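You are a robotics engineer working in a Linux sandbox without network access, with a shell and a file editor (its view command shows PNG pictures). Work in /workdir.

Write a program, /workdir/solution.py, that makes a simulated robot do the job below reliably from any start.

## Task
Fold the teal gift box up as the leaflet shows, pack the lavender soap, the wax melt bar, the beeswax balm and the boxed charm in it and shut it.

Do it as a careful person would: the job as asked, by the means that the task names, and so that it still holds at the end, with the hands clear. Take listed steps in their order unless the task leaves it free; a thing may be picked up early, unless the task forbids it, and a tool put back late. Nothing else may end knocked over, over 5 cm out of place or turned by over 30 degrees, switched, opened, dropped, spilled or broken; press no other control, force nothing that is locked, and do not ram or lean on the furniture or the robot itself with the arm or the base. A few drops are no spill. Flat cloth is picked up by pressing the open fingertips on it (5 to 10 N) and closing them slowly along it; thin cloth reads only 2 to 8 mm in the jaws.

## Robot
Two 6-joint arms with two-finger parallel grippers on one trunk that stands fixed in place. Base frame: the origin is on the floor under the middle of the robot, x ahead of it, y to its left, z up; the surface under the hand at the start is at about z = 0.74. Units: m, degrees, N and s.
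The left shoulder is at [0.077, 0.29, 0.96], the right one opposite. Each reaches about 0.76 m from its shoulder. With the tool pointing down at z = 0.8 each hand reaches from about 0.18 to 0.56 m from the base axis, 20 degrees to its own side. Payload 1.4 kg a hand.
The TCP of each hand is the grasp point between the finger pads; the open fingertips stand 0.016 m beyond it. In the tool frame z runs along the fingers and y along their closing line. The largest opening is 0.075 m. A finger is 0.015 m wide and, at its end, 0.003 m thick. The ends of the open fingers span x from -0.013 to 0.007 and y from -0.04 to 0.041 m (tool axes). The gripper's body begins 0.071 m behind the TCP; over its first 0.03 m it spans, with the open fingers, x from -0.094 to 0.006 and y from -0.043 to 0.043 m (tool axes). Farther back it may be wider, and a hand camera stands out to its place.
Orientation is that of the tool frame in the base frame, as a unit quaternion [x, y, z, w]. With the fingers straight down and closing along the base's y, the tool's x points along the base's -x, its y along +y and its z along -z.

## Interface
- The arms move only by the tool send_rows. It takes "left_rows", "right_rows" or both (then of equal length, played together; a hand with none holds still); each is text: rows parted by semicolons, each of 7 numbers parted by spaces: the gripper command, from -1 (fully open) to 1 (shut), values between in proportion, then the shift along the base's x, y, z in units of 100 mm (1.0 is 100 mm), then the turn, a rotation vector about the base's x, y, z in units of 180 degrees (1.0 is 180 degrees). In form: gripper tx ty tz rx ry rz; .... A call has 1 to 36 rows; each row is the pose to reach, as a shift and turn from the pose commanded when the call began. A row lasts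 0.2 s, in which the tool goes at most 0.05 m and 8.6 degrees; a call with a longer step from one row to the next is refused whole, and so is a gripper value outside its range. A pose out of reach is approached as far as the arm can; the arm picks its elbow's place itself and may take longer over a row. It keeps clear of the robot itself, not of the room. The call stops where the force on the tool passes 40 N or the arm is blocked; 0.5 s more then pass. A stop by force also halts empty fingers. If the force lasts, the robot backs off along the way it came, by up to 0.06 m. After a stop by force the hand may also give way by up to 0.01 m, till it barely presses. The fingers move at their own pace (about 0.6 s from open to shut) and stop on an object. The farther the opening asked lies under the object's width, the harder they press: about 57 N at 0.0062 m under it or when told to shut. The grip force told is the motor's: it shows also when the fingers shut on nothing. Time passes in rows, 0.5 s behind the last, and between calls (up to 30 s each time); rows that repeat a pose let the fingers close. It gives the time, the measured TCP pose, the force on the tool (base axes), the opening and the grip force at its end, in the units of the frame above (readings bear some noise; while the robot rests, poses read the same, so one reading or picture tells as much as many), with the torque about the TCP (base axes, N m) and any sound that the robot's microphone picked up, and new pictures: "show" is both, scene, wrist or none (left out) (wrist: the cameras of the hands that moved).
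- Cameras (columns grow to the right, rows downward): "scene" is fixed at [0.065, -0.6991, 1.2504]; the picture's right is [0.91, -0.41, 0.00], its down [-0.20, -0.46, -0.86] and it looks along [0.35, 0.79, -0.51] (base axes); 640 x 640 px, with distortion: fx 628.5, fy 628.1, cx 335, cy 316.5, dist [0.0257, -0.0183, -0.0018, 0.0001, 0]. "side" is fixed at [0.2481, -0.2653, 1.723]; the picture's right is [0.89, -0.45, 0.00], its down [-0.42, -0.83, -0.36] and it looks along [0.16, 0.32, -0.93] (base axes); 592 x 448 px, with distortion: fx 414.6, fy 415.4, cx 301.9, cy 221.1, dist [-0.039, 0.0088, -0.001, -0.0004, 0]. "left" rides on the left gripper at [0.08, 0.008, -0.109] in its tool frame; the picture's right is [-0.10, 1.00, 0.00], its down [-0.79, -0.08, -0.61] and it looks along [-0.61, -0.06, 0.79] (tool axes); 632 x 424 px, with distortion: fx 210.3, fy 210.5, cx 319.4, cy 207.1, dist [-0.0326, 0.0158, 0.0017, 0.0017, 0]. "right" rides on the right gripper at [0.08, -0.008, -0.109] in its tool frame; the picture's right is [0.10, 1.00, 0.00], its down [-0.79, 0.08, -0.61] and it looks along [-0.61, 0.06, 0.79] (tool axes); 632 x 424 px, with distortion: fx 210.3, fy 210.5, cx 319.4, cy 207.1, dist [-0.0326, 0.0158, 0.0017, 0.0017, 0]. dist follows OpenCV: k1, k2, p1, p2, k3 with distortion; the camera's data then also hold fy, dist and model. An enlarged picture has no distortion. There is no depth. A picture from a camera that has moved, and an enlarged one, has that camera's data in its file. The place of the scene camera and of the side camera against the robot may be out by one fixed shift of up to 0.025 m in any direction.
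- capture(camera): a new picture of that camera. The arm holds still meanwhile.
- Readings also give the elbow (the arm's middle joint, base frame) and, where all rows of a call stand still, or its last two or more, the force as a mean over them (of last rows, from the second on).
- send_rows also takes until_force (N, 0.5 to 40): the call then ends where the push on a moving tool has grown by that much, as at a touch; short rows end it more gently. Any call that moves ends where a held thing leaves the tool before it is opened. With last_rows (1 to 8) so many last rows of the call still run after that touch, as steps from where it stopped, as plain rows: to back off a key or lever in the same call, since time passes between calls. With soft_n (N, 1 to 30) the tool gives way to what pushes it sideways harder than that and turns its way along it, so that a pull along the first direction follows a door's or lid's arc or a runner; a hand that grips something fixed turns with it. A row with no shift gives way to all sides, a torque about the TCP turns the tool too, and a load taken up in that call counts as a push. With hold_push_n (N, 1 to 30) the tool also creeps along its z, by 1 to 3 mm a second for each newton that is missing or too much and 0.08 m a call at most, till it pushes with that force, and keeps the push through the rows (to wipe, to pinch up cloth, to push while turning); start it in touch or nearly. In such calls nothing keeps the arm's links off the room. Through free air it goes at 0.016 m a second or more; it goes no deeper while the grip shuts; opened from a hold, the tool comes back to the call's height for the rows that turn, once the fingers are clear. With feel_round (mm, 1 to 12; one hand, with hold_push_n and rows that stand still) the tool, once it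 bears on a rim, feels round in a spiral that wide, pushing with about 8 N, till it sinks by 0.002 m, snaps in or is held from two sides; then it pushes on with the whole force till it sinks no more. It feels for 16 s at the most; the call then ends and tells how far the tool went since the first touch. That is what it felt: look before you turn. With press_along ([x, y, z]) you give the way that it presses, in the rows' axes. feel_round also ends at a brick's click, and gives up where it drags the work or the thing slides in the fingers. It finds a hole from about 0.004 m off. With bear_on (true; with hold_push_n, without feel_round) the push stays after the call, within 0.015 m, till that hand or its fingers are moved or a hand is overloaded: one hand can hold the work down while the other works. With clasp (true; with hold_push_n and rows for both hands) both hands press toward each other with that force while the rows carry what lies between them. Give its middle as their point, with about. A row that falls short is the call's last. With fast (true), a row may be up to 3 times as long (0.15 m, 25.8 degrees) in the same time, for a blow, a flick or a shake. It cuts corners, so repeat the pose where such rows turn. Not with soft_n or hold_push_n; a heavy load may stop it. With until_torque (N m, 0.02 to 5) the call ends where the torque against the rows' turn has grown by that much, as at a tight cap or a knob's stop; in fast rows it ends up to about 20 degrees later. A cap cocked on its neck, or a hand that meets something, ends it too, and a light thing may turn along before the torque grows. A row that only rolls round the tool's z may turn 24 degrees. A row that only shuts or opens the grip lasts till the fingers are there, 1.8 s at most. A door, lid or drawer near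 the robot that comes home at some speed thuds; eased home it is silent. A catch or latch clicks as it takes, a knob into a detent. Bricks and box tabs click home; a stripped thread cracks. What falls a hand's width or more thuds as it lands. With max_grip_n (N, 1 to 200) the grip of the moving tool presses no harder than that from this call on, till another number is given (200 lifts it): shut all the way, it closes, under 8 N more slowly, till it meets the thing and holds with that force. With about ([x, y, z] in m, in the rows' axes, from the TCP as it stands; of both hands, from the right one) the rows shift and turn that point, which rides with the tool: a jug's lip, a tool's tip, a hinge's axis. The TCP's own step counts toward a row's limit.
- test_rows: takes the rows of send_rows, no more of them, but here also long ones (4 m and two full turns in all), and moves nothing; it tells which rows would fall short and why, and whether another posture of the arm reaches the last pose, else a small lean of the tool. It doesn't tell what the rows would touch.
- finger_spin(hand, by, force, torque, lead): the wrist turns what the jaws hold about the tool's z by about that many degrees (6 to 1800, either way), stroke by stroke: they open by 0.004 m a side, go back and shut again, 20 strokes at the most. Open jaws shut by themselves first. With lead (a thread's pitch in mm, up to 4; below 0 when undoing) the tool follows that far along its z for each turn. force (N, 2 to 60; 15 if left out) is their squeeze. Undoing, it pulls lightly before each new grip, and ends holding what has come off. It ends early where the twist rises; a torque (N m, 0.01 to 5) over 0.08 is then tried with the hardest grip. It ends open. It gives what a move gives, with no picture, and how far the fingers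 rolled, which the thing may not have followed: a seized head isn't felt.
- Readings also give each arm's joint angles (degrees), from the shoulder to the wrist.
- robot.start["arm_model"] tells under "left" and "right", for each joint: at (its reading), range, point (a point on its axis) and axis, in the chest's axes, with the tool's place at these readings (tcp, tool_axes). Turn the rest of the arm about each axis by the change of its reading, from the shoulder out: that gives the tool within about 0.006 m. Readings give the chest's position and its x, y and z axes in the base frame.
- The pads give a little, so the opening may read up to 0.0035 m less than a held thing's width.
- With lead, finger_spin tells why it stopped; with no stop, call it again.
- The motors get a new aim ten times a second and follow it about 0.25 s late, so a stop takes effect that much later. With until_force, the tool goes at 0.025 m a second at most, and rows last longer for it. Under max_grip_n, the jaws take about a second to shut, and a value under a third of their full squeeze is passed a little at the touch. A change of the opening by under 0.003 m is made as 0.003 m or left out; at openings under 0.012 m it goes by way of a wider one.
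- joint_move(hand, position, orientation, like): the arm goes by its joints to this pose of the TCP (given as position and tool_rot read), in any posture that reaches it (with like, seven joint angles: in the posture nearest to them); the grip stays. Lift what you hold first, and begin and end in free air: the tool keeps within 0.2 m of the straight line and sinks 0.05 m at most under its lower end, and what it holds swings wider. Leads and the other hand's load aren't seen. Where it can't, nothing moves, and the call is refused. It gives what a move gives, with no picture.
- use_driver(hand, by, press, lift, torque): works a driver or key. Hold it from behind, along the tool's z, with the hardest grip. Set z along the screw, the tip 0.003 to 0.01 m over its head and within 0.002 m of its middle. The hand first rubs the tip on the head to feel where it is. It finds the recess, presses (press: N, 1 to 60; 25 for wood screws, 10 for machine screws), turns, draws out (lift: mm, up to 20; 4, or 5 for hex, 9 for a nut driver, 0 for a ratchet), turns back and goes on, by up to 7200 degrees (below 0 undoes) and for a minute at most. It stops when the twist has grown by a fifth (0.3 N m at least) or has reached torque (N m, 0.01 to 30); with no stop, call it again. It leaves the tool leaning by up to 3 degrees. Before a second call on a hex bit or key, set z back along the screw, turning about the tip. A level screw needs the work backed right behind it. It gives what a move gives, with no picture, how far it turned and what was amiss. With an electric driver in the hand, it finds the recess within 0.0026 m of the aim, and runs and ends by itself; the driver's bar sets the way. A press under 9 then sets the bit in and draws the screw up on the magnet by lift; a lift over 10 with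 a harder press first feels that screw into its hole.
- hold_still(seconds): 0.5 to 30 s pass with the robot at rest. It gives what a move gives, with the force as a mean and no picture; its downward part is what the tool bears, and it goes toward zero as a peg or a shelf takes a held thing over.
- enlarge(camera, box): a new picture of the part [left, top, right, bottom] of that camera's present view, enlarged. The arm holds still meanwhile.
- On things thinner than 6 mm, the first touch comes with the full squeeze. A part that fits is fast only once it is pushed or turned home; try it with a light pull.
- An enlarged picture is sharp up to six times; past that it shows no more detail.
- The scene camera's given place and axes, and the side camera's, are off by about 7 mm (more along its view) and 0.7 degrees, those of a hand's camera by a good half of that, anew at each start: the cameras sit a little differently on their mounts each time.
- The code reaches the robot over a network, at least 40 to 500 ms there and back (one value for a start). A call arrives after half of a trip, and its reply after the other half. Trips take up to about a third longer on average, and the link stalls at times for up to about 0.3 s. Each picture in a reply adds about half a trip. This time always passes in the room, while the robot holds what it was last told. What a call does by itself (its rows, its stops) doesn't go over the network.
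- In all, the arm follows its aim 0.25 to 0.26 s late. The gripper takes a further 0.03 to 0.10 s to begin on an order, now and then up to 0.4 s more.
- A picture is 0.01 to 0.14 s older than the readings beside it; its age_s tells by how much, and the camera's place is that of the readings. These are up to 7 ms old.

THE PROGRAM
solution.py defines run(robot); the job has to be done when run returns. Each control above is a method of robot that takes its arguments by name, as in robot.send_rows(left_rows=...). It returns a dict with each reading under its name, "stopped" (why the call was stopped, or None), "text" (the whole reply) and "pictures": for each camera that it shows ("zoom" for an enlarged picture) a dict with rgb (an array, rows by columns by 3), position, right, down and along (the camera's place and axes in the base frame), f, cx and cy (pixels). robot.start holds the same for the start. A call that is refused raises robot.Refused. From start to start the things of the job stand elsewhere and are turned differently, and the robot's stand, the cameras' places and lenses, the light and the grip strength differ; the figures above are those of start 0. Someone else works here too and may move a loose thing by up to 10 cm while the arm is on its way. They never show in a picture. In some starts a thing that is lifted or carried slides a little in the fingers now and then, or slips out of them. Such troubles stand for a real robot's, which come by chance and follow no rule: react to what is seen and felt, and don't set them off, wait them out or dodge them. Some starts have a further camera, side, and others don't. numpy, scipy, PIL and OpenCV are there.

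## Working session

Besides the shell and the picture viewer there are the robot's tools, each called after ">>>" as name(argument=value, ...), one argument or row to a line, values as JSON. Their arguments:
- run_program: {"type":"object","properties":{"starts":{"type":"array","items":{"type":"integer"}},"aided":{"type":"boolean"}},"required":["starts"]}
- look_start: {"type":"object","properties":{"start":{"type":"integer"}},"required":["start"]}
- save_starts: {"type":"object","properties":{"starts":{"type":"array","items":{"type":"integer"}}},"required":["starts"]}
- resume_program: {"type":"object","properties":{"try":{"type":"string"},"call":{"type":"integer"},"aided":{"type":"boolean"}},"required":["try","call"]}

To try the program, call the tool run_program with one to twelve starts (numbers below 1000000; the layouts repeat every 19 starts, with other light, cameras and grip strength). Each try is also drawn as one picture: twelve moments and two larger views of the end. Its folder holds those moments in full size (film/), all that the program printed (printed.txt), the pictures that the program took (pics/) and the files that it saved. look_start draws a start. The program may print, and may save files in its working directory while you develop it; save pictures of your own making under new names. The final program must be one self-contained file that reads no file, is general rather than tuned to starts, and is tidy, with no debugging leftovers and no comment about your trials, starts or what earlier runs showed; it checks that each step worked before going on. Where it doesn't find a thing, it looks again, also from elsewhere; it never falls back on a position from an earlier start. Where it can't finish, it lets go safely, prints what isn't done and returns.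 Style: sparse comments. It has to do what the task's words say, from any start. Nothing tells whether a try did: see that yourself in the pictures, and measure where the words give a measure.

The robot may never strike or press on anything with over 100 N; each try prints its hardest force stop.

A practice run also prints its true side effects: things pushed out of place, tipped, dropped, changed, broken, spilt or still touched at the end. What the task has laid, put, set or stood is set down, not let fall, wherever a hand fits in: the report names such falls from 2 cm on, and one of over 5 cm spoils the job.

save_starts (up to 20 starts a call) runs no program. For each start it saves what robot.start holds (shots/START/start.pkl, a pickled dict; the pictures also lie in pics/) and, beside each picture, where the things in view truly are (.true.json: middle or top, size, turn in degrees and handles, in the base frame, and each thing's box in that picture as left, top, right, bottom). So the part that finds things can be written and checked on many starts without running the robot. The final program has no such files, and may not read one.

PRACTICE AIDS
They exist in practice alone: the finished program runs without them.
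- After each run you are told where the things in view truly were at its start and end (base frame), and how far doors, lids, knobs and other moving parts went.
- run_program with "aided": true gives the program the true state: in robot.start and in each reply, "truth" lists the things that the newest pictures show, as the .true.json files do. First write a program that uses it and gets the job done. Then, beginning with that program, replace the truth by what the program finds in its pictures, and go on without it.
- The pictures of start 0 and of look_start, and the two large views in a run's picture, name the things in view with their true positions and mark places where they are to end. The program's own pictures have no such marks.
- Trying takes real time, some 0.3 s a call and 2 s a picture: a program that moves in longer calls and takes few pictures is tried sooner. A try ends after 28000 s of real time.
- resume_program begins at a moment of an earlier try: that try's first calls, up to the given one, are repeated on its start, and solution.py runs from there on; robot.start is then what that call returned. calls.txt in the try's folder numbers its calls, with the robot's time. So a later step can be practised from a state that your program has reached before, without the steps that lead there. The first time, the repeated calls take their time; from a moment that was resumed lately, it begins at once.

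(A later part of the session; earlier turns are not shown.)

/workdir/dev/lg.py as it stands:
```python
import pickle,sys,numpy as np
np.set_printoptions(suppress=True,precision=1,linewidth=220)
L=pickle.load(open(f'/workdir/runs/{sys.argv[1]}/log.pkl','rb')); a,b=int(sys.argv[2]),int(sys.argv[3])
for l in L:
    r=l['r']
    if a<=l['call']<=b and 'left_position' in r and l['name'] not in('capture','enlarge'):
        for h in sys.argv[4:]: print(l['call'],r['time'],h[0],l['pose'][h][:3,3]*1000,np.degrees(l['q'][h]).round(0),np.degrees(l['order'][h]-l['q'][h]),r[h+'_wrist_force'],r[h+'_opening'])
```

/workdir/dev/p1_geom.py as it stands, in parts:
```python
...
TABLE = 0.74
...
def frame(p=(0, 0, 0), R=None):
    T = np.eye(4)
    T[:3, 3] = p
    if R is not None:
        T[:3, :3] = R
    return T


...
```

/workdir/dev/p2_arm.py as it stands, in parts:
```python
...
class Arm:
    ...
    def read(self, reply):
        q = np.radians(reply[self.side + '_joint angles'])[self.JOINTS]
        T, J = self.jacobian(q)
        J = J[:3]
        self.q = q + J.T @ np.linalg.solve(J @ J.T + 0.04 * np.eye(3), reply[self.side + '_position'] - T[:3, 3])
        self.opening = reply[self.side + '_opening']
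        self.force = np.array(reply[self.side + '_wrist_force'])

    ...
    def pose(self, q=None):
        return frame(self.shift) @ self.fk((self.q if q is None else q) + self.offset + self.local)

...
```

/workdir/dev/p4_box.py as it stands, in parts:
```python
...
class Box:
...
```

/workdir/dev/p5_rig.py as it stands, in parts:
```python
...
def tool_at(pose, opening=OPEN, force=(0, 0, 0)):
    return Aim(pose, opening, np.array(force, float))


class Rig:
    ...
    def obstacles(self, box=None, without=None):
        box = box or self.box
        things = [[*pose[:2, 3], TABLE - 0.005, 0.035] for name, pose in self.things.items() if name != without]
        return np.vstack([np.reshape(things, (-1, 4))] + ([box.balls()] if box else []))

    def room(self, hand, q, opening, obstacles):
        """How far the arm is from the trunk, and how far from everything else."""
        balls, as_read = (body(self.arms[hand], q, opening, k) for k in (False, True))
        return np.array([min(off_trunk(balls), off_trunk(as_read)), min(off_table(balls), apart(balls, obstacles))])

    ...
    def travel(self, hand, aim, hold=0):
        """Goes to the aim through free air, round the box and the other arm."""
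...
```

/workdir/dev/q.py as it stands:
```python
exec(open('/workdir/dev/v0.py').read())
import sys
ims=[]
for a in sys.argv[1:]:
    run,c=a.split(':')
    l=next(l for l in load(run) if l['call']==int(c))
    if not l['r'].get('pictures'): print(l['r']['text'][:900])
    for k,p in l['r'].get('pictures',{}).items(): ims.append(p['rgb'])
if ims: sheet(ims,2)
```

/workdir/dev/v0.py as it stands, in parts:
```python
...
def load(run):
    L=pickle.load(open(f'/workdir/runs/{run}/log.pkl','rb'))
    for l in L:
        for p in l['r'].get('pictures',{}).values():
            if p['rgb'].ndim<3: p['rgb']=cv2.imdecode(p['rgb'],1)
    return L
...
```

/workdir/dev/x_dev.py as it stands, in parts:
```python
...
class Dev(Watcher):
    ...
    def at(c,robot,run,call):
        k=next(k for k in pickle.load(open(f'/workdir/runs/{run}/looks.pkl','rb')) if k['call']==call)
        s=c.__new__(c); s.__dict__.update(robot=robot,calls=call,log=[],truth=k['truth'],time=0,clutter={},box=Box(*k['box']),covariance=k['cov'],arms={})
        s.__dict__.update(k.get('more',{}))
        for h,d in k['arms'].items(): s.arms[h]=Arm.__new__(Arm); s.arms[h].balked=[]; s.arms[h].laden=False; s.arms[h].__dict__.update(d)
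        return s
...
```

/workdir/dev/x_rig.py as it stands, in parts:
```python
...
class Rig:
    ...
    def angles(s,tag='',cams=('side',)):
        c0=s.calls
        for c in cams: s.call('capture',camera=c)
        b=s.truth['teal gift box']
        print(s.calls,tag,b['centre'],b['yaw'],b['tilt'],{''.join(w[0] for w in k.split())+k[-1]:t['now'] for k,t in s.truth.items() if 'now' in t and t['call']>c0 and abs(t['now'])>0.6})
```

```bash
cd /workdir; cat dev/p7_fold.py | sed -n 1,260p
```

```text
Plan = namedtuple('Plan', 'score hand stroke balls ordered', defaults=(None, None, None, None))
# A crease keeps this share of its fold. A side that is folded nearly flat leaves its ears splayed outward.
SET, SPLAYED = 0.56, -42


def level(v):
    return unit(v * [1, 1, 0])


def ramp(x, xs, ys):
    return float(np.interp(x, xs, ys))


def rated(rig, hand, stroke, obstacles):
    """Scores a stroke by its nearness to joint limits and obstacles; 1 is comfortable."""
    arm, aims = rig.arms[hand], stroke.keys()
    joints = rig.joints(hand, aims)
    if joints is None:
        return Plan(-9)
    # The robot keeps its commands, not just its arms, clear of itself; a push is commanded well past the touch.
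    orders = [arm.pushing(q, aim.force) for q, aim in zip(joints, aims)]
    balls = np.array([body(arm, q, aim.opening) for q, aim in zip(joints, aims)])
    ordered = np.array([body(arm, q, aim.opening, True) for q, aim in zip(orders, aims)])
    solid = np.vstack(balls[:, :-2 * len(FINGER)])
    room = min(off_trunk(np.vstack(balls)), off_table(solid), apart(solid, obstacles))
    room = min([room] + [apart(balls[k], obstacles) + 0.006 for k in getattr(stroke, 'UNTOUCHED', ())])
    score = min(1, min(map(arm.margin, joints)) / 12, 0.3 + min(map(arm.margin, orders)) / 8, 0.4 + room / 0.025,
                off_trunk(np.vstack(ordered)) / 0.007 - 0.8)
    score -= stroke.cost + 0.4 * sum(np.abs(np.array(joints) - q).max(1).min() < 0.25 for q in arm.balked)
    return Plan(score - rig.whim * rig.chance.random() * max(score - 0.3, 0), hand, stroke, balls, ordered)


def best(plans, what):
    plan = max(plans, key=lambda plan: plan.score, default=Plan(-9))
    if plan.score < -0.3:
        raise Trouble(f'no hand can {what}')
    return plan


class Pin:
    """Shut fingers that hold the card down."""

    def __init__(self, spot, R, weight, cost):
        self.spot, self.R, self.weight, self.cost = spot, R, weight, cost

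    def aim(self, height, weight=0.0):
        return tip_at(self.spot + Z * height, self.R, force=-weight * Z)

    def keys(self):
        return [self.aim(0.06), self.aim(0, self.weight)]


def plan_pin(rig, work, spots, weight):
    hand, plans = other(work.hand), []
    standing = rig.obstacles()
    standing = standing[standing[:, 2] + standing[:, 3] > TABLE + 0.01]
    for rank, spot in enumerate(spots):
        reach = (spot - rig.arms[hand].points[0]) * [1, 1, 0]
        away, force = level(spot - work.balls[1, -1, :3]), bearable(rig.arms[hand], spot, weight)
        for yaw, lean, pitch in itertools.product((0, -45, 45, -90, 90), (10, 20, 30), (-10, 0, 10, 20)):
            R = attitude(heading(reach) + yaw, lean * away - pitch * unit(reach))
            pin = Pin(spot, R, force, 0.05 * rank + abs(yaw) / 1000 + (1 + R[2, 2]) * 1.5)
            plan = rated(rig, hand, pin, standing)
            if plan.score > -0.3:
                ordered = apart(plan.ordered[1], np.vstack(work.ordered))
                room = min(ordered / 0.025, apart(plan.balls[1], np.vstack(work.balls)) / 0.03,
                           0.5 + apart(np.vstack(plan.balls), standing) / 0.015)
                plans.append(plan._replace(score=min(plan.score, room - pin.cost)))
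    return best(plans, 'hold the card down')


def make_way(rig, plan):
    hand = other(plan.hand)
    arm = rig.arms[hand]
    for aside in (rest_aim(hand), post(hand, 0.28, 0.52, 0.94, 45)):
        if apart(body(arm, arm.q, arm.opening), np.vstack([*plan.balls, *plan.ordered])) < 0.04:
            rig.travel(hand, aside)


def go_over(rig, hand, aim):
    """Takes a hand to a place to look from."""
    balls = [body(rig.arms[hand], q, aim.opening) for q in rig.joints(hand, [aim]) or ()]
    make_way(rig, Plan(0, hand, None, balls, balls))
    rig.travel(hand, aim, hold=2)


def recheck(rig, hand, unsure=None, needed=True, slack=0.005):
    """Looks at the box, which must still be about where the plans have it, and tells how it has moved."""
    before = rig.box.pose
    rig.disturb(slack)
    if not rig.look(rig.view(hand), unsure) and needed:
        raise Trouble('the box is not seen where it should be')
    moved = gap(before, rig.box.pose)
    if np.linalg.norm(moved[:3]) + 0.1 * abs(moved[5]) > 7 * slack:
        raise Trouble('the box has moved')
    return rig.box.pose @ invert(before)


def press(rig, plan):
    pin = plan.stroke
    make_way(rig, plan)
    rig.travel(plan.hand, pin.aim(0.06), hold=2)
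    pin.spot = carry(recheck(rig, plan.hand, needed=False), pin.spot)
    rig.move({plan.hand: [pin.aim(0.008)]})
    rig.move({plan.hand: [pin.aim(0), pin.aim(0, pin.weight)]}, step=0.008)


def let_up(rig, plan):
    rig.move({plan.hand: [plan.stroke.aim(0), plan.stroke.aim(0.06)]}, step=0.02)


class Fold:
    """A stroke across a crease that lies on the table; finger is the one on the outside."""
    ALONG = 0, -0.02, 0.02

    def __init__(self, box, name, top, along, finger, pitch):
        panel = PANELS[name]
        self.recipe = name, top, along, finger, pitch
        self.out, self.axis = box.way(panel.out), box.way(panel.axis)
        self.crease = carry(box.pose, panel.crease) + along * self.axis
        self.length, self.start = panel.length, box.angles[name]
        self.top, self.finger, self.pitch = top, finger, pitch
        self.cost = abs(along) * 3 + abs(pitch - 8) / 300

    def attitude(self, lean):
        z = -turn(self.axis * np.radians(-lean)) @ Z
        y = self.finger * np.cross(self.axis, z)
        return np.stack([np.cross(y, z), y, z], 1) @ ry(-self.pitch)

    def radial(self, angle):
        return turn(self.axis * np.radians(angle)) @ self.out

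    def way(self, angle):
        return self.radial(angle + 90)


def plan_fold(rig, kind, name, top, hands=SIDES, box=None):
    obstacles = rig.obstacles(box)
    return best([rated(rig, hand, kind(rig.box, name, top, along, finger, pitch), obstacles)
                 for hand in hands for finger in (-1, 1) for along in kind.ALONG
                 for pitch in (-5, 8, 15, 22, 29, 35)], 'fold the ' + name)


def plan_pinned(rig, kind, name, top, spots):
    """The best pair of a stroke by one hand and a pin by the other."""
    pairs = []
    for hand in SIDES:
        with suppress(Trouble):
            work = plan_fold(rig, kind, name, top, [hand])
            pairs.append((work, plan_pin(rig, work, [rig.box.at(*spot, 3) for spot in spots], 22)))
    if not pairs:
        raise Trouble(f'the hands cannot fold the {name}')
    return max(pairs, key=lambda pair: pair[0].score + pair[1].score)


def bearable(arm, spot, weight):
    """The push, up to this weight, that the arm's shoulder can give at that spot."""
    return min(weight, 10 / np.linalg.norm((spot - arm.points[0])[:2]))


class Pry(Fold):
    """The inner finger pins the card, the outer one grips the cut edge, and the hand rolls the panel off the table."""
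    INSIDE = 0.013

    def aim(self, roll, slack=0.01, up=0.0, weight=0.0, inward=0.0):
        point = self.crease - self.INSIDE * self.out + (CARD / 2 + up) * Z
        return tip_at(point, self.attitude(2.7 - roll), self.length + self.INSIDE + slack, -self.finger,
                      -weight * Z - inward * self.out)

    def rolled(self, roll, weight):
        inward = 3 + weight * ramp(roll, [0, 20], [0.22, 0.26])
        return self.aim(roll, -0.003, 0, weight, inward)._replace(opening=0.0)

    def keys(self):
        return [self.aim(0, up=0.05), self.aim(0, weight=25), self.rolled(self.top, 25), self.aim(self.top / 2, up=0.05)]


def lift_edge(rig, hand, pry):
    arm, first = rig.arms[hand], max(0.0, 0.75 * pry.start - 2)
    weight = bearable(arm, pry.crease, 28)
    rig.move({hand: [pry.aim(first, up=0.008)]})
    rig.settle(hand)
    rig.move({hand: [pry.aim(first), pry.aim(first, weight=weight), pry.aim(first, 0.003, weight=weight)]}, step=0.005)
    rig.grip(hand, 0.0, weight / 2)
    rig.move({hand: [pry.rolled(first, weight)]})
    rig.grip(hand, 0.0, 0.8 * weight)
    for rolls in np.array_split(np.arange(first + 2, pry.top + 1, 2), 2):
        rig.move({hand: [pry.rolled(roll, weight) for roll in rolls]})
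        rig.say('  rolled', arm.opening, arm.force)
        if arm.opening < pry.length - 0.008:
            break
    else:
        rig.call('hold_still', seconds=2)
        rig.move({hand: [pry.rolled(pry.top / 2, weight)]})
    arm.width = max(arm.opening, pry.length) + 0.012
    rig.rise(hand, 0.05)


class Flip(Fold):
    """The outer finger hooks under a lifted edge and turns the panel over its crease."""
    OPENING = 0.03
    DEPTH = 0.008

    @property
    def radius(self):
        return self.length - self.DEPTH

    def place(self, out, up, force=(0, 0, 0), lean=15):
        point = self.crease + self.out * out + Z * (up - CARD / 2)
        return tip_at(point, self.attitude(lean), self.OPENING, self.finger, force)

    def aim(self, angle, force=0.0, back=0.0):
        lean = ramp(angle, [25, 60], [18, 30])
        point = self.length * self.radial(angle) - self.DEPTH * self.radial(max(angle, 90 - lean))
        push = self.way(angle) - ramp(angle, [10, 30, 60], [1.2, 0.7, 0.15]) * self.radial(angle)
        push *= force * ramp(angle, [15, 30, 50, 75], [1, 1.35, 1.35, 1])
        return self.place(point @ self.out + back, max(point[2] + CARD / 2, 0.001), push, lean)

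    def keys(self):
        return [self.place(self.length + 0.01, 0.06), self.aim(10, back=0.012), self.aim(40, 7), self.aim(90, 6),
                self.aim(self.top, 8), self.place(0.035, 0.07, lean=30)]


def sweep(rig, hand, stroke, start, force, most):
    """Leads a fold on in short steps, pushing harder where the fingertip trails."""
    goal = angle = start
    for _ in range(14):
        last, goal = goal, min(max(angle + 22, goal), stroke.top)
        rig.move({hand: [stroke.aim(a, force) for a in np.linspace(last, goal, 4)[1:]]}, step=0.02)
        trail, way = tip_of(stroke.aim(goal), stroke.finger) - rig.tip(hand, stroke.finger), stroke.way(goal)
        lag = trail @ way
        rig.say('  sweep', round(goal), round(force, 1), np.round([lag, trail @ np.cross(way, stroke.axis)], 4) * 1000)
        if np.linalg.norm(trail - max(lag, 0) * way) > 0.022:
            raise Trouble('the finger has slipped off the card')
        angle = goal - np.degrees(lag / stroke.radius)
        if goal == stroke.top and lag < 0.0015:
            break
        force = float(np.clip(force + 0.7 * lag / rig.arms[hand].give(way), 0, most))


def turn_over(rig, hand, flip, seconds):
    """Hooks the finger under the lifted edge, overfolds the panel and lets it spring back."""
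    angle = flip.start
    rig.move({hand: [flip.aim(angle, back=0.012)]}, step=0.015)
    rig.move({hand: [flip.aim(angle), flip.aim(angle + 2, 3)]}, step=0.008)
    sweep(rig, hand, flip, angle + 2, 5, 12)
    rig.call('hold_still', seconds=seconds)
    rig.move({hand: [flip.aim(flip.top - 20, 2)] + [flip.aim(a) for a in np.arange(flip.top - 40, 55, -20)]
              + [flip.place(0.035, 0.045, lean=30), flip.place(0.035, 0.07, lean=30)]}, step=0.02, hold=2)


def astride(frames, name, place, finger, lean):
    """The tool pose with a standing panel between the fingertips, leaning in the panel's plane."""
    y = finger * frames[name][:3, 2]
    z = turn(np.radians(np.cross(Z, lean))) @ -Z
    z = unit(z - y * (z @ y))
    return frame(carry(frames[name], place) - 0.016 * z, np.stack([np.cross(y, z), y, z], 1))
```

```bash
cd /workdir; grep -n "class Draw" -A95 dev/p7_fold.py; cat dev/p3_body.py; python3 dev/lg.py 086_start70 583 593 right;  python3 dev/lg.py 086_start70 646 668 right
```

```text
390:class Draw:
391-    """Shut fingertips, set down on or behind a thing, slide it from the start to the goal."""
392-
393-    def __init__(self, touch, weight, start, goal, R, cost):
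394-        self.touch, self.weight, self.start, self.goal, self.cost = touch, weight, start, goal, cost
395-        self.R = start[:3, :3].T @ R
396-
397-    def aim(self, place, up=0.0, force=(0, 0, 0)):
398-        return tip_at(carry(place, self.touch) + up * Z, place[:3, :3] @ self.R, force=force)
399-
400-    def keys(self):
401-        return [self.aim(self.start, 0.05), self.aim(self.start), self.aim(self.goal), self.aim(self.goal, 0.05)]
402-
403-    def play(self, rig, hand):
404-        pull = 0.7 * unit(carry(self.goal, self.touch) - carry(self.start, self.touch)) - Z
405-        rig.move({hand: [self.aim(self.start, 0.01)]}, step=0.02)
406-        rig.settle(hand)
407-        rig.move({hand: [self.aim(self.start), self.aim(self.start, 0, -self.weight * Z)]}, step=0.004)
408-        rig.move({hand: [self.aim(self.start, 0, self.weight * pull), self.aim(self.goal, 0, self.weight * pull),
409-                         self.aim(self.goal)]}, step=0.01)
410-        rig.move({hand: [self.aim(self.goal, 0.05)]}, hold=2)
411-
412-
413-def draws(rig, touch, weight, start, goal, cost, obstacles):
414-    spot = carry(start, touch)
415-    for hand, roll in itertools.product(SIDES, (-90, 0, 90)):
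416-        back = toward_shoulder(rig, hand, spot)
417-        leans = [pitch * X for pitch in (15, 30, 40)] if spot[0] < 0.24 else [pitch * back for pitch in (15, 30, 45, 55, 62)]
418-        for lean in [0 * X, *leans]:
419-            R = attitude(heading(-back) + roll, lean)
420-            yield rated(rig, hand, Draw(touch, weight, start, goal, R, cost + np.linalg.norm(lean) / 400), obstacles)
421-
422-
423-def blank_draws(rig, x, goal):
424-    """Ways to drag the flat blank by this point of its middle line, without sending it far across the table."""
425-    cost = ramp(Box(goal).balls()[:, 0].max(), [0.66, 0.74], [0, 0.6])
426-    return draws(rig, np.array([MM * x, 0, CARD]), 5, rig.box.pose, goal, cost, rig.obstacles())
427-
428-
429-def plan_turn(rig, angle):
430-    """Dragging one end of the blank aside turns it about the other."""
431-    return best([plan for end, centre in ((230, -50), (-110, 165)) for plan in
432-                 blank_draws(rig, end, about(rig.box.at(centre, 0), rz(angle)) @ rig.box.pose)], 'turn the blank')
433-
434-
435-def slide_blank(rig, plan):
436-    hand, draw = plan.hand, plan.stroke
437-    make_way(rig, plan)
438-    rig.travel(hand, draw.keys()[0], hold=2)
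439-    draw.start = recheck(rig, hand, needed=False) @ draw.start
440-    draw.play(rig, hand)
441-    rig.box = Box(draw.goal, rig.box.angles)
442-    recheck(rig, hand, slack=0.025)
443-
444-
445-class Haul:
446-    """A standing side wall serves as the handle by which the box slides over the table."""
447-    OPENING = 0.03
448-
449-    def __init__(self, boxes, name, along, finger, lean):
450-        panel = PANELS[name]
451-        self.place = panel.crease + along * X + 0.02 * panel.out
452-        self.boxes, self.name, self.finger, self.lean = boxes, name, finger, lean
453-        self.cost = np.linalg.norm(lean) / 150 + abs(along - 0.025) * 2
454-
455-    def aim(self, box, opening=0.0, up=0.0, weight=0.0):
456-        pose = astride(box.frames(), self.name, self.place, self.finger, self.lean)
457-        return tool_at(frame(up * Z) @ pose, opening, -weight * Z)
458-
459-    def keys(self):
460-        return [self.aim(self.boxes[0], self.OPENING, 0.05)] + [self.aim(box) for box in self.boxes[::2]] \
461-            + [self.aim(self.boxes[-1], self.OPENING, 0.05)]
462-
463-
464-def slide_path(box, pose, share):
465-    """Places of the box on its way to the pose, kept from swinging out beyond either end."""
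466-    swing = wrap(heading(pose[:3, 0]) - heading(box.pose[:3, 0]))
467-    limit = max(box.balls()[:, 0].max(), Box(pose, box.angles).balls()[:, 0].max())
468-    boxes = []
469-    for s in np.linspace(0, share, 2 * int(abs(swing * share) / 25) + 3):
470-        here = frame(box.pose[:3, 3] + s * (pose[:3, 3] - box.pose[:3, 3]), rz(s * swing) @ box.pose[:3, :3])
471-        here[0, 3] -= max(0, Box(here, box.angles).balls()[:, 0].max() - limit)
472-        boxes.append(Box(here, box.angles))
473-    return boxes
474-
475-
476-def plan_haul(rig, box, pose, hands=SIDES):
477-    walls = [f'{side} side' for side in SIDES if box.angles[f'{side} side'] > 55]
478-    places, plans = (0.025, -0.01) if box.angles['back wall'] < 10 else (-0.03,), []
479-    tall = box.balls()[box.balls()[:, 2] > TABLE + 0.055]
480-    for share in (1, 0.7, 0.4):
481-        boxes = slide_path(box, pose, share)
482-        for hand, name, along, finger, lean in itertools.product(hands, walls, places, (-1, 1), (0, 15, 30)):
483-            haul = Haul(boxes, name, along, finger, lean * toward_shoulder(rig, hand, box.pose[:3, 3]))
484-            haul.cost += (1 - share) * 0.4 + 0.3 * (share < 1)
485-            plan = rated(rig, hand, haul, np.empty((0, 4)))

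# Balls (x, y, z, radius) that cover a hand and one of its fingers, in tool axes.
SHELL = MM * np.array([
    [-20, 24, -88, 24], [-20, -24, -88, 24], [-66, 24, -88, 24], [-66, -24, -88, 24], [-85, 0, -110, 18],
    [-44, 0, -120, 33], [-44, 0, -155, 33], [-44, 0, -190, 33], [87, 0, -118, 25], [50, 0, -125, 14],
    [15, 0, -130, 14]])
FINGER = MM * np.array([
    [-2, 2, 9, 7], [-6, 4, -10, 12], [-12, 6, -34, 17], [-8, 9, -60, 16], [-40, 9, -56, 17], [-75, 9, -66, 16]])


def body(arm, q, opening, as_read=False):
    """Balls that cover the forearm and hand; the fingers' come last."""
    T, p, axes = arm.chain(q if as_read else q + arm.offset + arm.local)
    finger = FINGER + [0, opening / 2, 0, 0]
    hand = np.vstack([SHELL, finger, finger * [1, -1, 1, 1]])
    hand[:, :3] = carry(T, hand[:, :3])
    out = unit((p[4] - p[5]) @ axes[4] * axes[4])
    forearm = [[*(p[2] + (p[3] - p[2]) * s), 0.045] for s in (0, 0.25, 0.5, 0.75, 1)]
    balls = np.vstack([forearm, [*(p[4] + 0.022 * out), 0.04], [*(p[3] + 0.04 * out), 0.035], hand])
    return balls if as_read else balls + [*arm.shift, 0]


def apart(a, b):
    return (np.linalg.norm(a[:, None, :3] - b[None, :, :3], axis=2) - a[:, 3:] - b[:, 3]).min(initial=1.0)


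def off_trunk(balls):
    return (np.hypot(np.maximum(balls[:, 0] - 0.17, 0), np.maximum(balls[:, 2] - 0.868, 0)) - balls[:, 3]).min()


def off_table(balls):
    return (balls[:, 2] - balls[:, 3]).min() - TABLE
583 1379.0 r [333.   46.9 824.6] [ 52.  43.  80.  49. 100.  53.] [-0.1 -1.5 -1.2  1.   0.5  0.3] [-0.5, -0.7, -2.6] 0.0457
585 1392.2 r [ 227.9 -292.2  825. ] [-18.  11. 139.  44.  78.  41.] [ 0.4  0.7  0.8 -1.  -0.8  0.4] [-0.7, -1.1, 1.3] 0.0734
587 1394.3 r [ 223.7 -290.7  785.4] [-18.  20. 142.  34.  78.  41.] [ 0.3  0.7  0.6 -1.8 -0.8  0.4] [-0.6, -0.7, 1.0] 0.0734
588 1395.8 r [ 230.4 -292.2  783.7] [-18.  19. 142.  32.  78.  40.] [ 0.2 -1.   0.6 -0.7 -0.9 -0.6] [0.9, -2.0, -0.6] 0.0734
589 1397.1 r [ 230.1 -292.5  784.1] [-18.  19. 142.  32.  77.  40.] [-0.1 -1.   0.6  0.7 -0.7 -0.5] [1.9, -0.6, -2.3] 0.0734
590 1398.6 r [ 225.2 -290.9  760. ] [-18.  25. 143.  27.  78.  40.] [-0.1  0.7  0.4 -0.9 -0.5 -0.4] [-0.8, 0.4, 1.4] 0.0734
591 1404.0 r [ 225.5 -290.8  759.7] [-18.  25. 143.  26.  77.  40.] [-0.1  0.7  0.4 -0.7 -0.5 -0.5] [0.1, -0.4, 1.1] 0.0
593 1406.4 r [ 241.4 -312.5  825.4] [-22.  14. 135.  46.  78.  36.] [-0.5 -1.1 -0.4  0.8  0.7 -0.4] [0.3, 1.2, -1.3] 0.0
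646 1558.5 r [ 324.5 -302.1  924.3] [  1.   9. 108.  63.  91.   2.] [-0.2  0.4 -0.   0.3  0.4  0.2] [-0.9, -0.3, -0.2] 0.0749
648 1568.3 r [ 226.5 -291.6  825.7] [-11.  15. 134.  48.  81.  27.] [-0.3  0.9  0.6 -1.1 -0.7  0.7] [0.8, 0.8, 1.0] 0.0749
650 1583.2 r [ 225.9 -291.3  824.4] [-11.  15. 135.  48.  81.  28.] [-0.2  0.9  0.2 -0.7 -0.6  0.3] [1.4, 0.3, 1.1] 0.0004
651 1585.9 r [ 212.8 -216.9  824. ] [ 14.   6. 141.  46.  87.  75.] [ 0.9 -0.7  0.4 -0.4  0.5  0.9] [2.0, -0.5, -1.0] 0.0004
653 1587.8 r [ 206.4 -217.5  783.1] [ 14.  15. 144.  36.  87.  75.] [ 0.7  0.8  0.3 -1.4  0.3  0.6] [0.7, -0.3, 1.1] 0.0004
654 1589.2 r [ 215.2 -214.1  781.7] [ 14.  15. 143.  34.  87.  75.] [ 0.6 -1.3 -0.6 -0.3 -0.5  0.5] [0.2, -1.3, -2.0] 0.0004
655 1590.5 r [ 215.2 -214.2  783.6] [ 14.  15. 143.  35.  87.  75.] [ 0.7 -1.2 -0.6  0.9 -0.6 -0.3] [-0.2, -0.4, -2.6] 0.0004
656 1592.2 r [ 209.4 -215.6  774.7] [ 14.  17. 144.  33.  87.  75.] [ 0.3  1.9  0.6 -2.6  0.5 -0.1] [1.0, -1.1, 11.3] 0.0
657 1595.0 r [ 281.2 -236.7  775.1] [  6.  26. 128.  39.  89.  67.] [-0.3  1.3 -0.5  0.7  1.2 -0.5] [-2.0, 1.5, 2.4] 0.0004
658 1596.5 r [ 281.2 -238.9  824.2] [  6.  18. 125.  50.  89.  67.] [-0.3 -1.1 -0.5  0.8  0.5 -0.2] [0.1, 1.0, -1.3] 0.0004
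660 1599.2 r [ 282.1 -233.9  826.7] [ 16.   1. 140.  35. 102.  77.] [ 0.8 -1.1  0.9 -0.6  0.9  0.5] [2.4, 0.3, 0.2] 0.0738
662 1601.2 r [ 277.9 -234.4  782.2] [ 17.  10. 144.  24. 102.  77.] [ 0.6  0.3  0.9 -1.7  0.6  0.4] [0.5, -0.4, 1.4] 0.0738
663 1602.7 r [ 283.6 -231.2  783.2] [ 17.   9. 144.  22. 102.  77.] [ 0.4 -1.2  0.6 -0.3  0.6 -0.4] [2.6, -0.1, -1.8] 0.0738
664 1604.1 r [ 283.2 -232.6  784.4] [ 17.   9. 144.  23. 102.  77.] [-0.1 -1.1 -0.9  0.8  0.6 -0.3] [-0.7, -0.1, -1.4] 0.0738
665 1605.4 r [ 278.8 -234.   759.9] [ 17.  14. 146.  17. 102.  77.] [-0.1  1.   0.5 -1.3  0.6 -0.3] [0.5, 0.2, 1.3] 0.0738
666 1608.5 r [ 279.1 -233.9  759. ] [ 17.  15. 146.  16. 102.  77.] [-0.1  1.   0.2 -0.6  0.6 -0.3] [-0.7, -0.2, 3.3] 0.0464
667 1610.0 r [ 287.3 -231.5  821.8] [ 17.   2. 141.  32. 102.  77.] [-0.1 -0.6 -1.1  1.8  0.5 -0.3] [0.7, -0.2, -2.2] 0.0464
668 1613.9 r [416.6 -11.  822. ] [39. 47. 74. 49. 99. 40.] [ 0.1  1.2 -1.2 -0.7 -0.8 -0.8] [-3.2, -3.6, 0.0] 0.0464
```

```bash
cd /workdir; python3 dev/q.py 086_start70:586 086_start70:649 086_start70:652 086_start70:659 086_start70:661 086_start70:540
```

```text
(no output)
```

View /tmp/m.png

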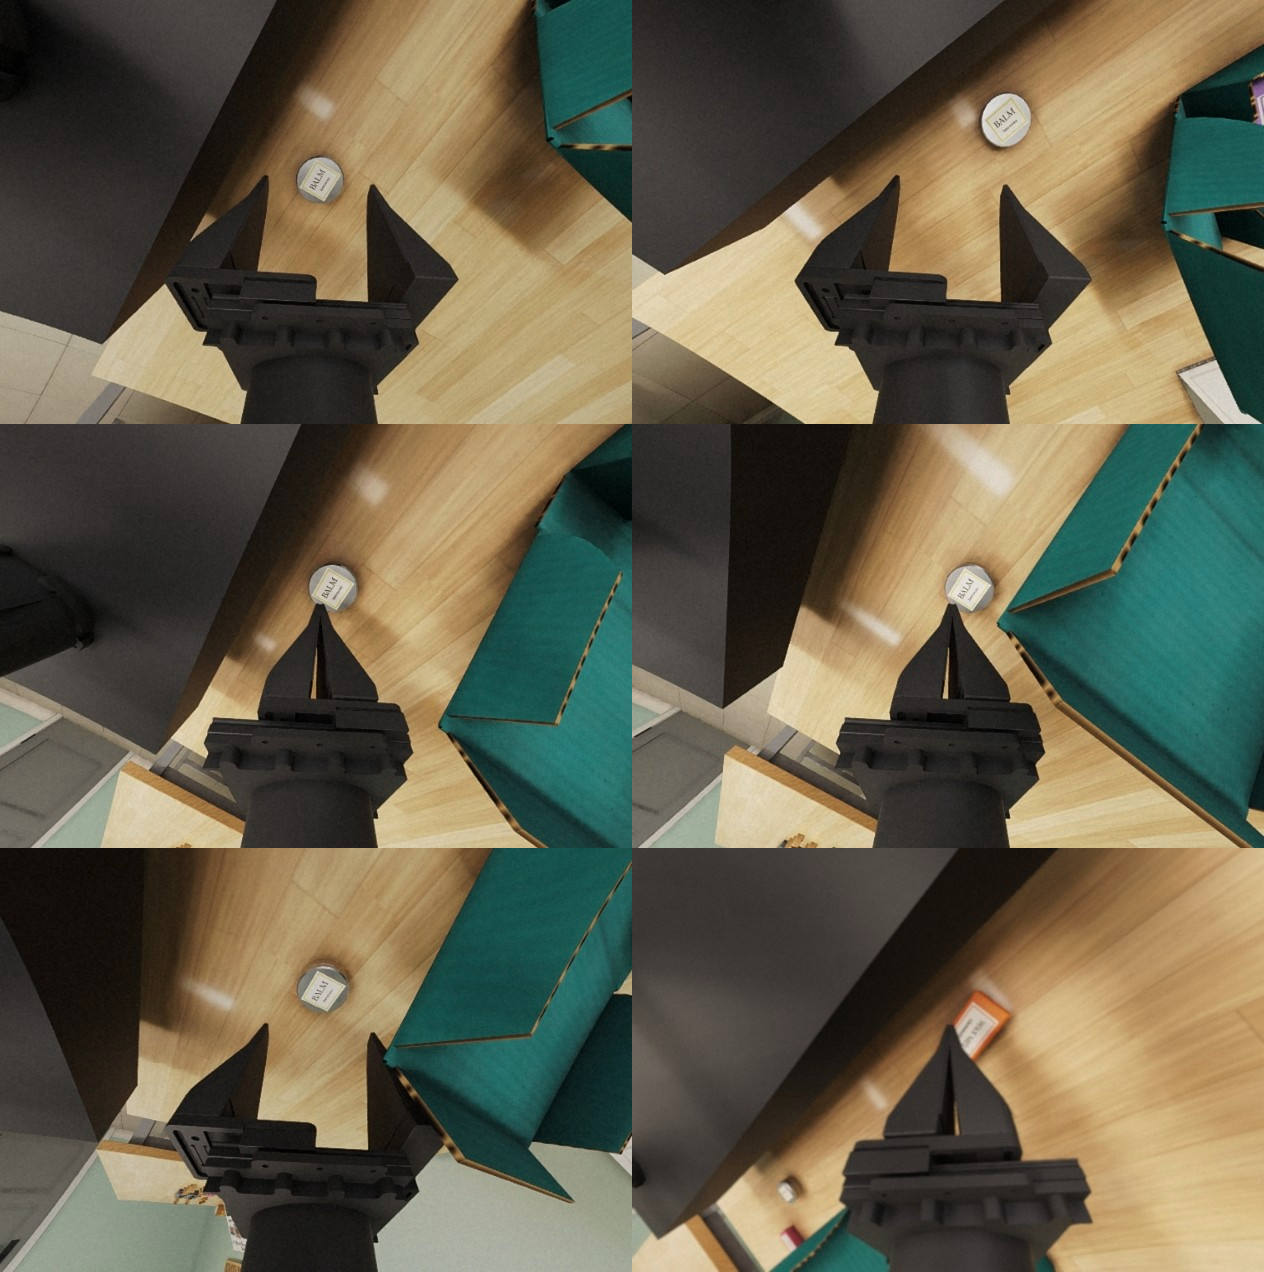

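```bash
cd /workdir; grep -n "def tuck_flap" -B62 -A50 dev/p7_fold.py | sed -n 1,125p; for s in 73 75; do grep -n "does not go down" -B14 -A2 runs/086_start$s/out.txt | cut -c1-150; done; grep -h -B1 "  held" runs/08[26]_start*/out.txt | grep -c FAILED;  grep -h "  held" runs/08[26]_start*/out.txt | wc -l
```

```text
532-                    ramp(angle, [140, 146, self.AJAR], [47, 39, 25]), ramp(angle, [140, 146], [0.028, OPEN]))
533-        return (ramp(angle, [0, 100, 110], [0, 88, 90]),
534-                ramp(angle, [115, 142, 156, self.AJAR, 180], [0.125, 0.06, 0.06, 0.069, 0.066]),
535-                ramp(angle, [60, 120], [40, 25]), ramp(angle, [115, 140], [0, OPEN]))
536-
537-    def lead(self, angle, force=0.0, back=0.0, brace=0.0):
538-        """The angle is the lid's, from the table."""
539-        wall, radius, lean, opening = self.posture(angle)
540-        point = self.crease + 0.045 * self.radial(wall) + radius * self.radial(angle) - (back + 0.002) * self.way(angle)
541-        return tip_at(point, self.attitude(lean), opening, -self.finger, force * self.way(angle) - brace * self.out)
542-
543-    def before(self, angle):
544-        aim = self.lead(angle, back=0.012)
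545-        return aim._replace(pose=frame(0.04 * self.out) @ aim.pose)
546-
547-    def keys(self):
548-        return [self.before(self.first)] + [self.lead(angle, 2) for angle in np.linspace(self.first, self.top, 6)]
549-
550-
551-def plan_swing(rig, top, hands=SIDES):
552-    return plan_fold(rig, Swing, 'back wall', top, hands, rig.box.bent({'back wall': 0, 'lid': 0}))
553-
554-
555-def lead_lid(rig, hand, swing, top, hold=0):
556-    rig.travel(hand, swing.before(swing.first))
557-    rig.move({hand: [swing.lead(swing.first, back=0.01)] + [swing.lead(a, 1) for a in np.linspace(swing.first, top, 9)]},
558-             step=0.02, hold=hold)
559-
560-
561-class Nudge(Fold):
562-    """Shut fingertips, coming from the front, bend the flap of the nearly shut lid in over the front wall."""
563-    ALONG = 0,
564-
565-    def __init__(self, box, *recipe):
566-        super().__init__(box, *recipe)
567-        self.box = box
568-
569-    def guard(self, inward, up, weight=0.0, opening=0.01):
570-        """Fingertips astride the wall's outer corner."""
571-        return tip_at(self.crease - inward * self.out + (up - CARD / 2) * Z, self.attitude(35), opening, -self.finger,
572-                      -weight * (Z + 0.15 * self.out))
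573-
574-    def flush(self, up, weight=0.0):
575-        """One fingertip over the wall and one over the lid, so that the lid is pressed no further than level."""
576-        return tip_at(self.crease - 0.004 * self.out + (0.0465 + up) * Z, self.attitude(0), 0.015, self.finger,
577-                      -weight * Z)
578-
579-    def aim(self, bend, lid=Swing.AJAR, force=0.0, back=0.0):
580-        flap = self.box.bent({'back wall': 90, 'lid': lid - 90, 'lid flap': bend}).frames()['lid flap']
581-        point = carry(flap, PANELS['lid flap'].crease + [0.027, 0, -0.004])
582-        return tip_at(point + back * self.out, self.attitude(30), force=force * flap[:3, 2])
583-
584-    def keys(self):
585-        return [self.aim(55, back=0.035), self.aim(55), self.aim(self.top, force=4), self.flush(0, 8)]
586-
587-
588-def lid_angle(rig, hand, expected, flap):
589-    rig.box = rig.box.bent(SHUT | {'lid': expected - SHUT['back wall'], 'lid flap': flap})
590-    recheck(rig, hand, {'lid': range(58, 90, 2), 'lid flap': range(int(flap) - 16, int(flap) + 17, 4)}, needed=False)
591-    return rig.box.slope()
592-
593-
594:def tuck_flap(rig, front, nudge, back, swing):
595-    """The hands press toward each other until the span between them shows the flap bent past the wall."""
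596-    trim = np.clip(swing.AJAR - lid_angle(rig, front, swing.AJAR, rig.box.angles['lid flap']), -5, 7)
597-    span = (tip_of(nudge.aim(nudge.top)) - swing.crease) @ nudge.out + 0.002
598-    # If the lid is too low, the flap's edge meets the wall.
599-    for force, raised in ((4.5, 1.5), (5.5, 4), (6.5, 6), (8, 6)):
600-        for bend, share in ((55, 0), (70, 0.33), (85, 0.67), (100, 1), (nudge.top, 1)):
601-            rig.move({front: [nudge.aim(bend, force=share * force)],
602-                      back: [swing.lead(swing.AJAR + trim - raised, 2, brace=share * force)]},
603-                     step=0.008, hold=2 * (bend == nudge.top))
604-        short = (rig.tip(front) - rig.tip(back, swing.finger)) @ nudge.out - span
605-        rig.say('  nudged', force, short * 1000)
606-        if abs(short) > 0.025:
607-            raise Trouble('the flap is not between the hands')
608-        if short < 0.001:
609-            break
610-    else:
611-        raise Trouble('the flap does not pass the wall')
612-    # The front finger must not get far ahead of the lid, or the flap's edge jams on it.
613-    seen = swing.AJAR
614-    for weight in (3, 3.5, 5, 6.5, 8, 10):
615-        goal = min(seen + 4.5, 168)
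616-        rig.move({front: [nudge.aim(nudge.top, min(goal, 167), force)], back: [swing.lead(goal + trim, weight, brace=force)]},
617-                 step=0.005, hold=2)
618-        seen = lid_angle(rig, front, goal, 106)
619-        rig.say('  lowered', weight, round(seen, 1))
620-        if seen > 166.5:
621-            break
622-    if seen < 165:
623-        raise Trouble('the lid does not go down')
624-    rig.note('tucked')
625-    rig.move({front: [nudge.aim(100, 167), nudge.aim(90, 165, back=0.02)],
626-              back: [swing.lead(168 + trim, 2.5, brace=1)] * 2}, step=0.005)
179-570   nudged 4.5 1.6480920346124972
180-575   nudged 5.5 0.995605219421658
181-577  look l 167/178 [-3  2  0] ld=73/72 lfp=106/112
182-577   lowered 3 160.6
183-579  look l 170/180 [-4  2  0] ld=73/72 lfp=106/112
184-579   lowered 3.5 160.9
185-581  look l 170/180 [-4  2  0] ld=74/72 lfp=106/112
186-581   lowered 5 161.3
187-583  look l 167/177 [-4  2  0] ld=74/73 lfp=106/113
188-583   lowered 6.5 161.8
189-585  look l 167/177 [-4  2  0] ld=75/74 lfp=106/113
190-585   lowered 8 162.2
191-587  look l 167/176 [-4  2  0] ld=76/74 lfp=106/113
192-587   lowered 10 163.1
193:Mishap: the lid does not go down
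194-588 mishap [0.387, 0.026, 0.741] -180.0 0 fwl=89 wtp=79 iwl=99 bwl=90 ld=74 lfp=113 lfer=89 lber=90 rfer=89 rber=90
195-608  look l 400/409 [2 3 0] bwl=84/86 ld=87/85 lfp=50/91
174-551  look l 187/191 [ 0 -2  0] ld=74/73 lfp=55/57
175-556   nudged 4.5 -0.7715432414472367
176-558  look l 168/178 [-3 -3  0] ld=74/73 lfp=106/109
177-558   lowered 3 161.3
178-560  look l 165/174 [-5 -3  0] ld=75/74 lfp=106/109
179-560   lowered 3.5 162.0
180-562  look l 166/175 [-5 -2  0] ld=76/76 lfp=106/110
181-562   lowered 5 163.4
182-564  look l 163/172 [-5 -2  0] ld=77/76 lfp=106/110
183-564   lowered 6.5 164.2
184-566  look l 163/172 [-5 -2  0] ld=77/76 lfp=106/110
185-566   lowered 8 164.3
186-568  look l 163/172 [-5 -2  0] ld=77/76 lfp=106/110
187-568   lowered 10 164.4
188:Mishap: the lid does not go down
189-569 mishap [0.387, 0.023, 0.741] 178.0 0 fwl=89 wtp=79 iwl=99 bwl=90 ld=76 lfp=110 lfer=89 lber=92 rfer=89 rber=89
190-589  look l 403/412 [ 0 -3  0] bwl=85/87 ld=88/86 lfp=54/91
1
139
```

```bash
cd /workdir; cat dev/v0.py | head -30; cat dev/p4_box.py | sed -n 40,92p; sed -n 667,670p runs/086_start70/calls.txt | cut -c1-1200
```

```text
exec(open('/workdir/solution.py').read())
import glob
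def draw(view,box,z=1.5):
    im=cv2.resize(view.rgb.astype('u1'),None,fx=z,fy=z); m=expected_marks(view,box)
    if len(m.owner):
        o,f=responses(view,m,2)
        for p,s,r in zip(m.pixel,m.stripe,f.max(1)): cv2.circle(im,tuple(int(v) for v in (p+.5)*z),1,((255,255,0) if s else (255,255,255)) if r>0.3 else (255,0,0),-1)
    return im
def sheet(ims,cols,out='/tmp/m.png'):
    h=max(i.shape[0] for i in ims); w=max(i.shape[1] for i in ims); S=np.zeros((h*((len(ims)+cols-1)//cols),w*cols,3),'u1')
    for k,i in enumerate(ims): S[k//cols*h:k//cols*h+i.shape[0],k%cols*w:k%cols*w+i.shape[1]]=i
    cv2.imwrite(out,S[...,::-1])
def wrist_views(run,ck):
    g=Dev.resume(None,ck); L=pickle.load(open(f'/workdir/runs/{run}/log.pkl','rb')); op={h:0 for h in SIDES}
    for k,l in enumerate(L):
        for h in SIDES: op[h]=l['r'].get(h+'_opening',op[h])
        for h,pic in l['r'].get('pictures',{}).items():
            if h in SIDES and l['name']=='capture':
                for m in L[k:k+2]: g.take(m['r'])
                bl=np.vstack([body(g.arms[s],l['q'][s],op[s]) for s in SIDES]); pose=l['pose'][h]@l['mount'][h]
                bl=bl[np.linalg.norm(bl[:,:3]-pose[:3,3],axis=1)>bl[:,3]+0.03]
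                yield l['call'],h,View(pic,pose,bl),g.true_box(),l
            else: g.take(l['r'])
def load(run):
    L=pickle.load(open(f'/workdir/runs/{run}/log.pkl','rb'))
    for l in L:
        for p in l['r'].get('pictures',{}).values():
            if p['rgb'].ndim<3: p['rgb']=cv2.imdecode(p['rgb'],1)
    return L
def replay(run):
    def __init__(self, parent, crease, out, *contours):
        self.parent, self.out, self.axis = parent, out, np.cross(out, Z)
        self.crease = np.r_[MM * np.array(crease), CARD / 2]
        self.contours = [np.c_[MM * np.array(contour), np.full(len(contour), CARD / 2)] for contour in contours]
        outline = self.contours[0]
        self.length = ((outline - self.crease) @ out).max()
        self.rim = np.vstack([np.linspace(a, b, 2 + int(np.linalg.norm(b - a) / 0.012))[1:]
                              for a, b in zip(outline, np.roll(outline, -1, 0))])
        self.stencil = np.zeros((640, 1280), np.uint8)
        cv2.fillPoly(self.stencil, [np.int32(np.round(2 * np.array(contour) + [640, 320])) for contour in contours], 1)

    def covers(self, points):
        cells = np.clip(np.round(points[:, :2] * 2000 + [640, 320]), 0, [1279, 639]).astype(int)
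        return self.stencil[cells[:, 1], cells[:, 0]] > 0


PANELS = {name: Panel(*spec) for name, spec in blank_panels().items()}
LOCKED = {'front wall': 89.5, 'wall top': 80, 'inner wall': 99} \
    | {f'{side} {name}': 90 for side in SIDES for name in ('side', 'front ear')}
SHUT = {'back wall': 88, 'lid': 92, 'lid flap': 87} | {f'{side} back ear': 89 for side in SIDES}


class Box:
    def __init__(self, pose, angles=None):
        self.pose = pose
        self.angles = dict.fromkeys(PANELS, 0.0) | (angles or {})

    def bent(self, angles):
        return Box(self.pose, self.angles | angles)

    def locked(self):
        return self.angles['front wall'] > 75 and self.angles['wall top'] + self.angles['inner wall'] > 150

    def slope(self):
        """The lid's angle from the table."""
        return self.angles['back wall'] + self.angles['lid']

    def frames(self):
        frames = {None: self.pose}
        for name, panel in PANELS.items():
            frames[name] = frames[panel.parent] @ about(panel.crease, turn(panel.axis * np.radians(self.angles[name])))
        return frames

    def balls(self, without=()):
        frames = self.frames()
        points = np.vstack([carry(frames[name], panel.rim) for name, panel in PANELS.items() if name not in without])
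        return np.c_[points, np.full(len(points), CARD / 2)]

    def at(self, x, y, z=0):
        return carry(self.pose, MM * np.array([x, y, z]))

    def way(self, direction):
        return self.pose[:3, :3] @ direction
667 1610.0 s send_rows
668 1613.9 s send_rows
669 1614.2 s capture
670 1616.2 s send_rows
```

```bash
cd /workdir; cat > /tmp/t1.py <<'E'
exec(open('/workdir/dev/v0.py').read())
g=Dev.at(None,'086_start70',669); L={l['call']:l for l in pickle.load(open('/workdir/runs/086_start70/log.pkl','rb'))}
print(g.box.pose[:3,3],{k:round(v) for k,v in g.box.angles.items()})
a,b=L[667]['q']['right'],L[668]['q']['right']
ob=g.obstacles()
for s in np.linspace(0,1,15):
    q=a+s*(b-a); print(round(s,2),g.arms['right'].pose(q)[:3,3]*1000,g.room('right',q,0.046,ob)*1000)
print(L[667]['r']['time'],L[668]['r']['time']); print(L[668]['r']['text'][:600])
E
python3 /tmp/t1.py; python3 dev/q.py 086_start70:669 086_start70:676
```

```text
[0.39 0.02 0.74] {'base': 0, 'front wall': 90, 'wall top': 80, 'inner wall': 99, 'back wall': 38, 'lid': 3, 'lid flap': 57, 'left side': 90, 'left front ear': 90, 'left back ear': 87, 'left lid wing': 99, 'right side': 90, 'right front ear': 90, 'right back ear': 90, 'right lid wing': 99}
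0.0 [ 287.25 -231.54  821.8 ] [48.84 -1.61]
0.07 [ 302.54 -219.17  826.32] [ 58.76 -13.69]
0.14 [ 317.13 -206.03  830.12] [67.96 -8.07]
0.21 [ 330.95 -192.16  833.19] [76.42 -9.98]
0.29 [ 343.94 -177.63  835.54] [ 84.12 -12.9 ]
0.36 [ 356.02 -162.49  837.17] [91.04 -7.9 ]
0.43 [ 367.15 -146.81  838.1 ] [ 97.17 -11.35]
0.5 [ 377.28 -130.67  838.34] [102.5   -0.46]
0.57 [ 386.34 -114.12  837.89] [107.03  13.14]
0.64 [394.3  -97.25 836.78] [110.76  29.59]
0.71 [401.14 -80.15 835.03] [113.68  34.76]
0.79 [406.8  -62.89 832.65] [115.83  41.76]
0.86 [411.28 -45.56 829.67] [117.2   39.21]
0.93 [414.56 -28.24 826.12] [117.83  32.63]
1.0 [416.62 -11.02 822.02] [117.74  33.69]
1610.0 1613.9
time: 1613.9
left_position: [0.3133, 0.2671, 0.9611]
left_tool_rot: [0.001, 0.999, -0.007, -0.043]
left_wrist_force: [0.7, -0.2, -0.8]
left_mean force: [0.73, -0.23, -0.68]
left_moment: [-0.04, -0.03, 0.01]
left_opening: 0.0745
left_grasp_force: 0.1
left_joint angles: [5.7, 10.4, 0.0, 98.5, 75.8, 88.8, 5.5]
left_elbow: [0.1269, 0.2931, 1.2202]
right_position: [0.4156, -0.0028, 0.8222]
right_tool_rot: [0.012, 0.993, -0.002, 0.115]
right_wrist_force: [-3.2, -3.6, 0.0]
right_mean force: [-2.8, -2.93, -0.38]
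right_moment: [-0.03, 0.0, -0.07]
right_opening: 0.0464
right_grasp_force: 10.4
right_join
```

View /tmp/m.png

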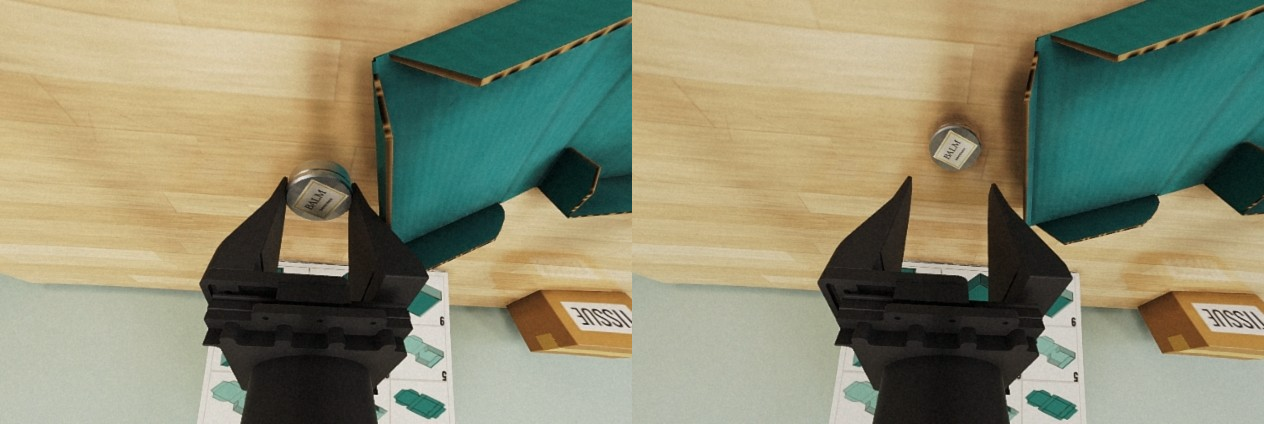

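```bash
cd /workdir; cat >> /tmp/t1.py <<'E'
arm=g.arms['right']; end=arm.goal.copy(); arm.goal=arm.q=arm.order=a.copy()
g.box=Box(frame([0.386,0.017,TABLE],g.box.pose[:3,:3]),g.box.angles); ob=g.obstacles()
old=shortest
def shortest(stops,free):
    r=old(stops,free); print('route',[ (arm.pose(q)[:3,3]*1000).round() for q in r])
    for p,q in zip(r,r[1:]):
        print([int(g.room('right',x,0.046,ob)[1]*1000) for x in np.linspace(p,q,25)])
    return r
g.send=lambda *a,**k:None
g.travel('right',tool_at(arm.pose(end),0.0))
E
python3 /tmp/t1.py | tail -8
```

```text
right_mean force: [-2.8, -2.93, -0.38]
right_moment: [-0.03, 0.0, -0.07]
right_opening: 0.0464
right_grasp_force: 10.4
right_join
route [array([ 287., -232.,  822.]), array([ 287., -232.,  912.]), array([419., -10., 824.])]
[-2, -2, -1, -2, -1, -1, -1, -1, 0, 2, 3, 4, 6, 6, 7, 8, 10, 11, 12, 12, 12, 13, 15, 17, 18]
[18, 10, 2, -5, 0, 7, 2, -1, 0, 4, 10, 17, 26, 34, 41, 49, 56, 63, 60, 57, 56, 51, 43, 37, 34]
```

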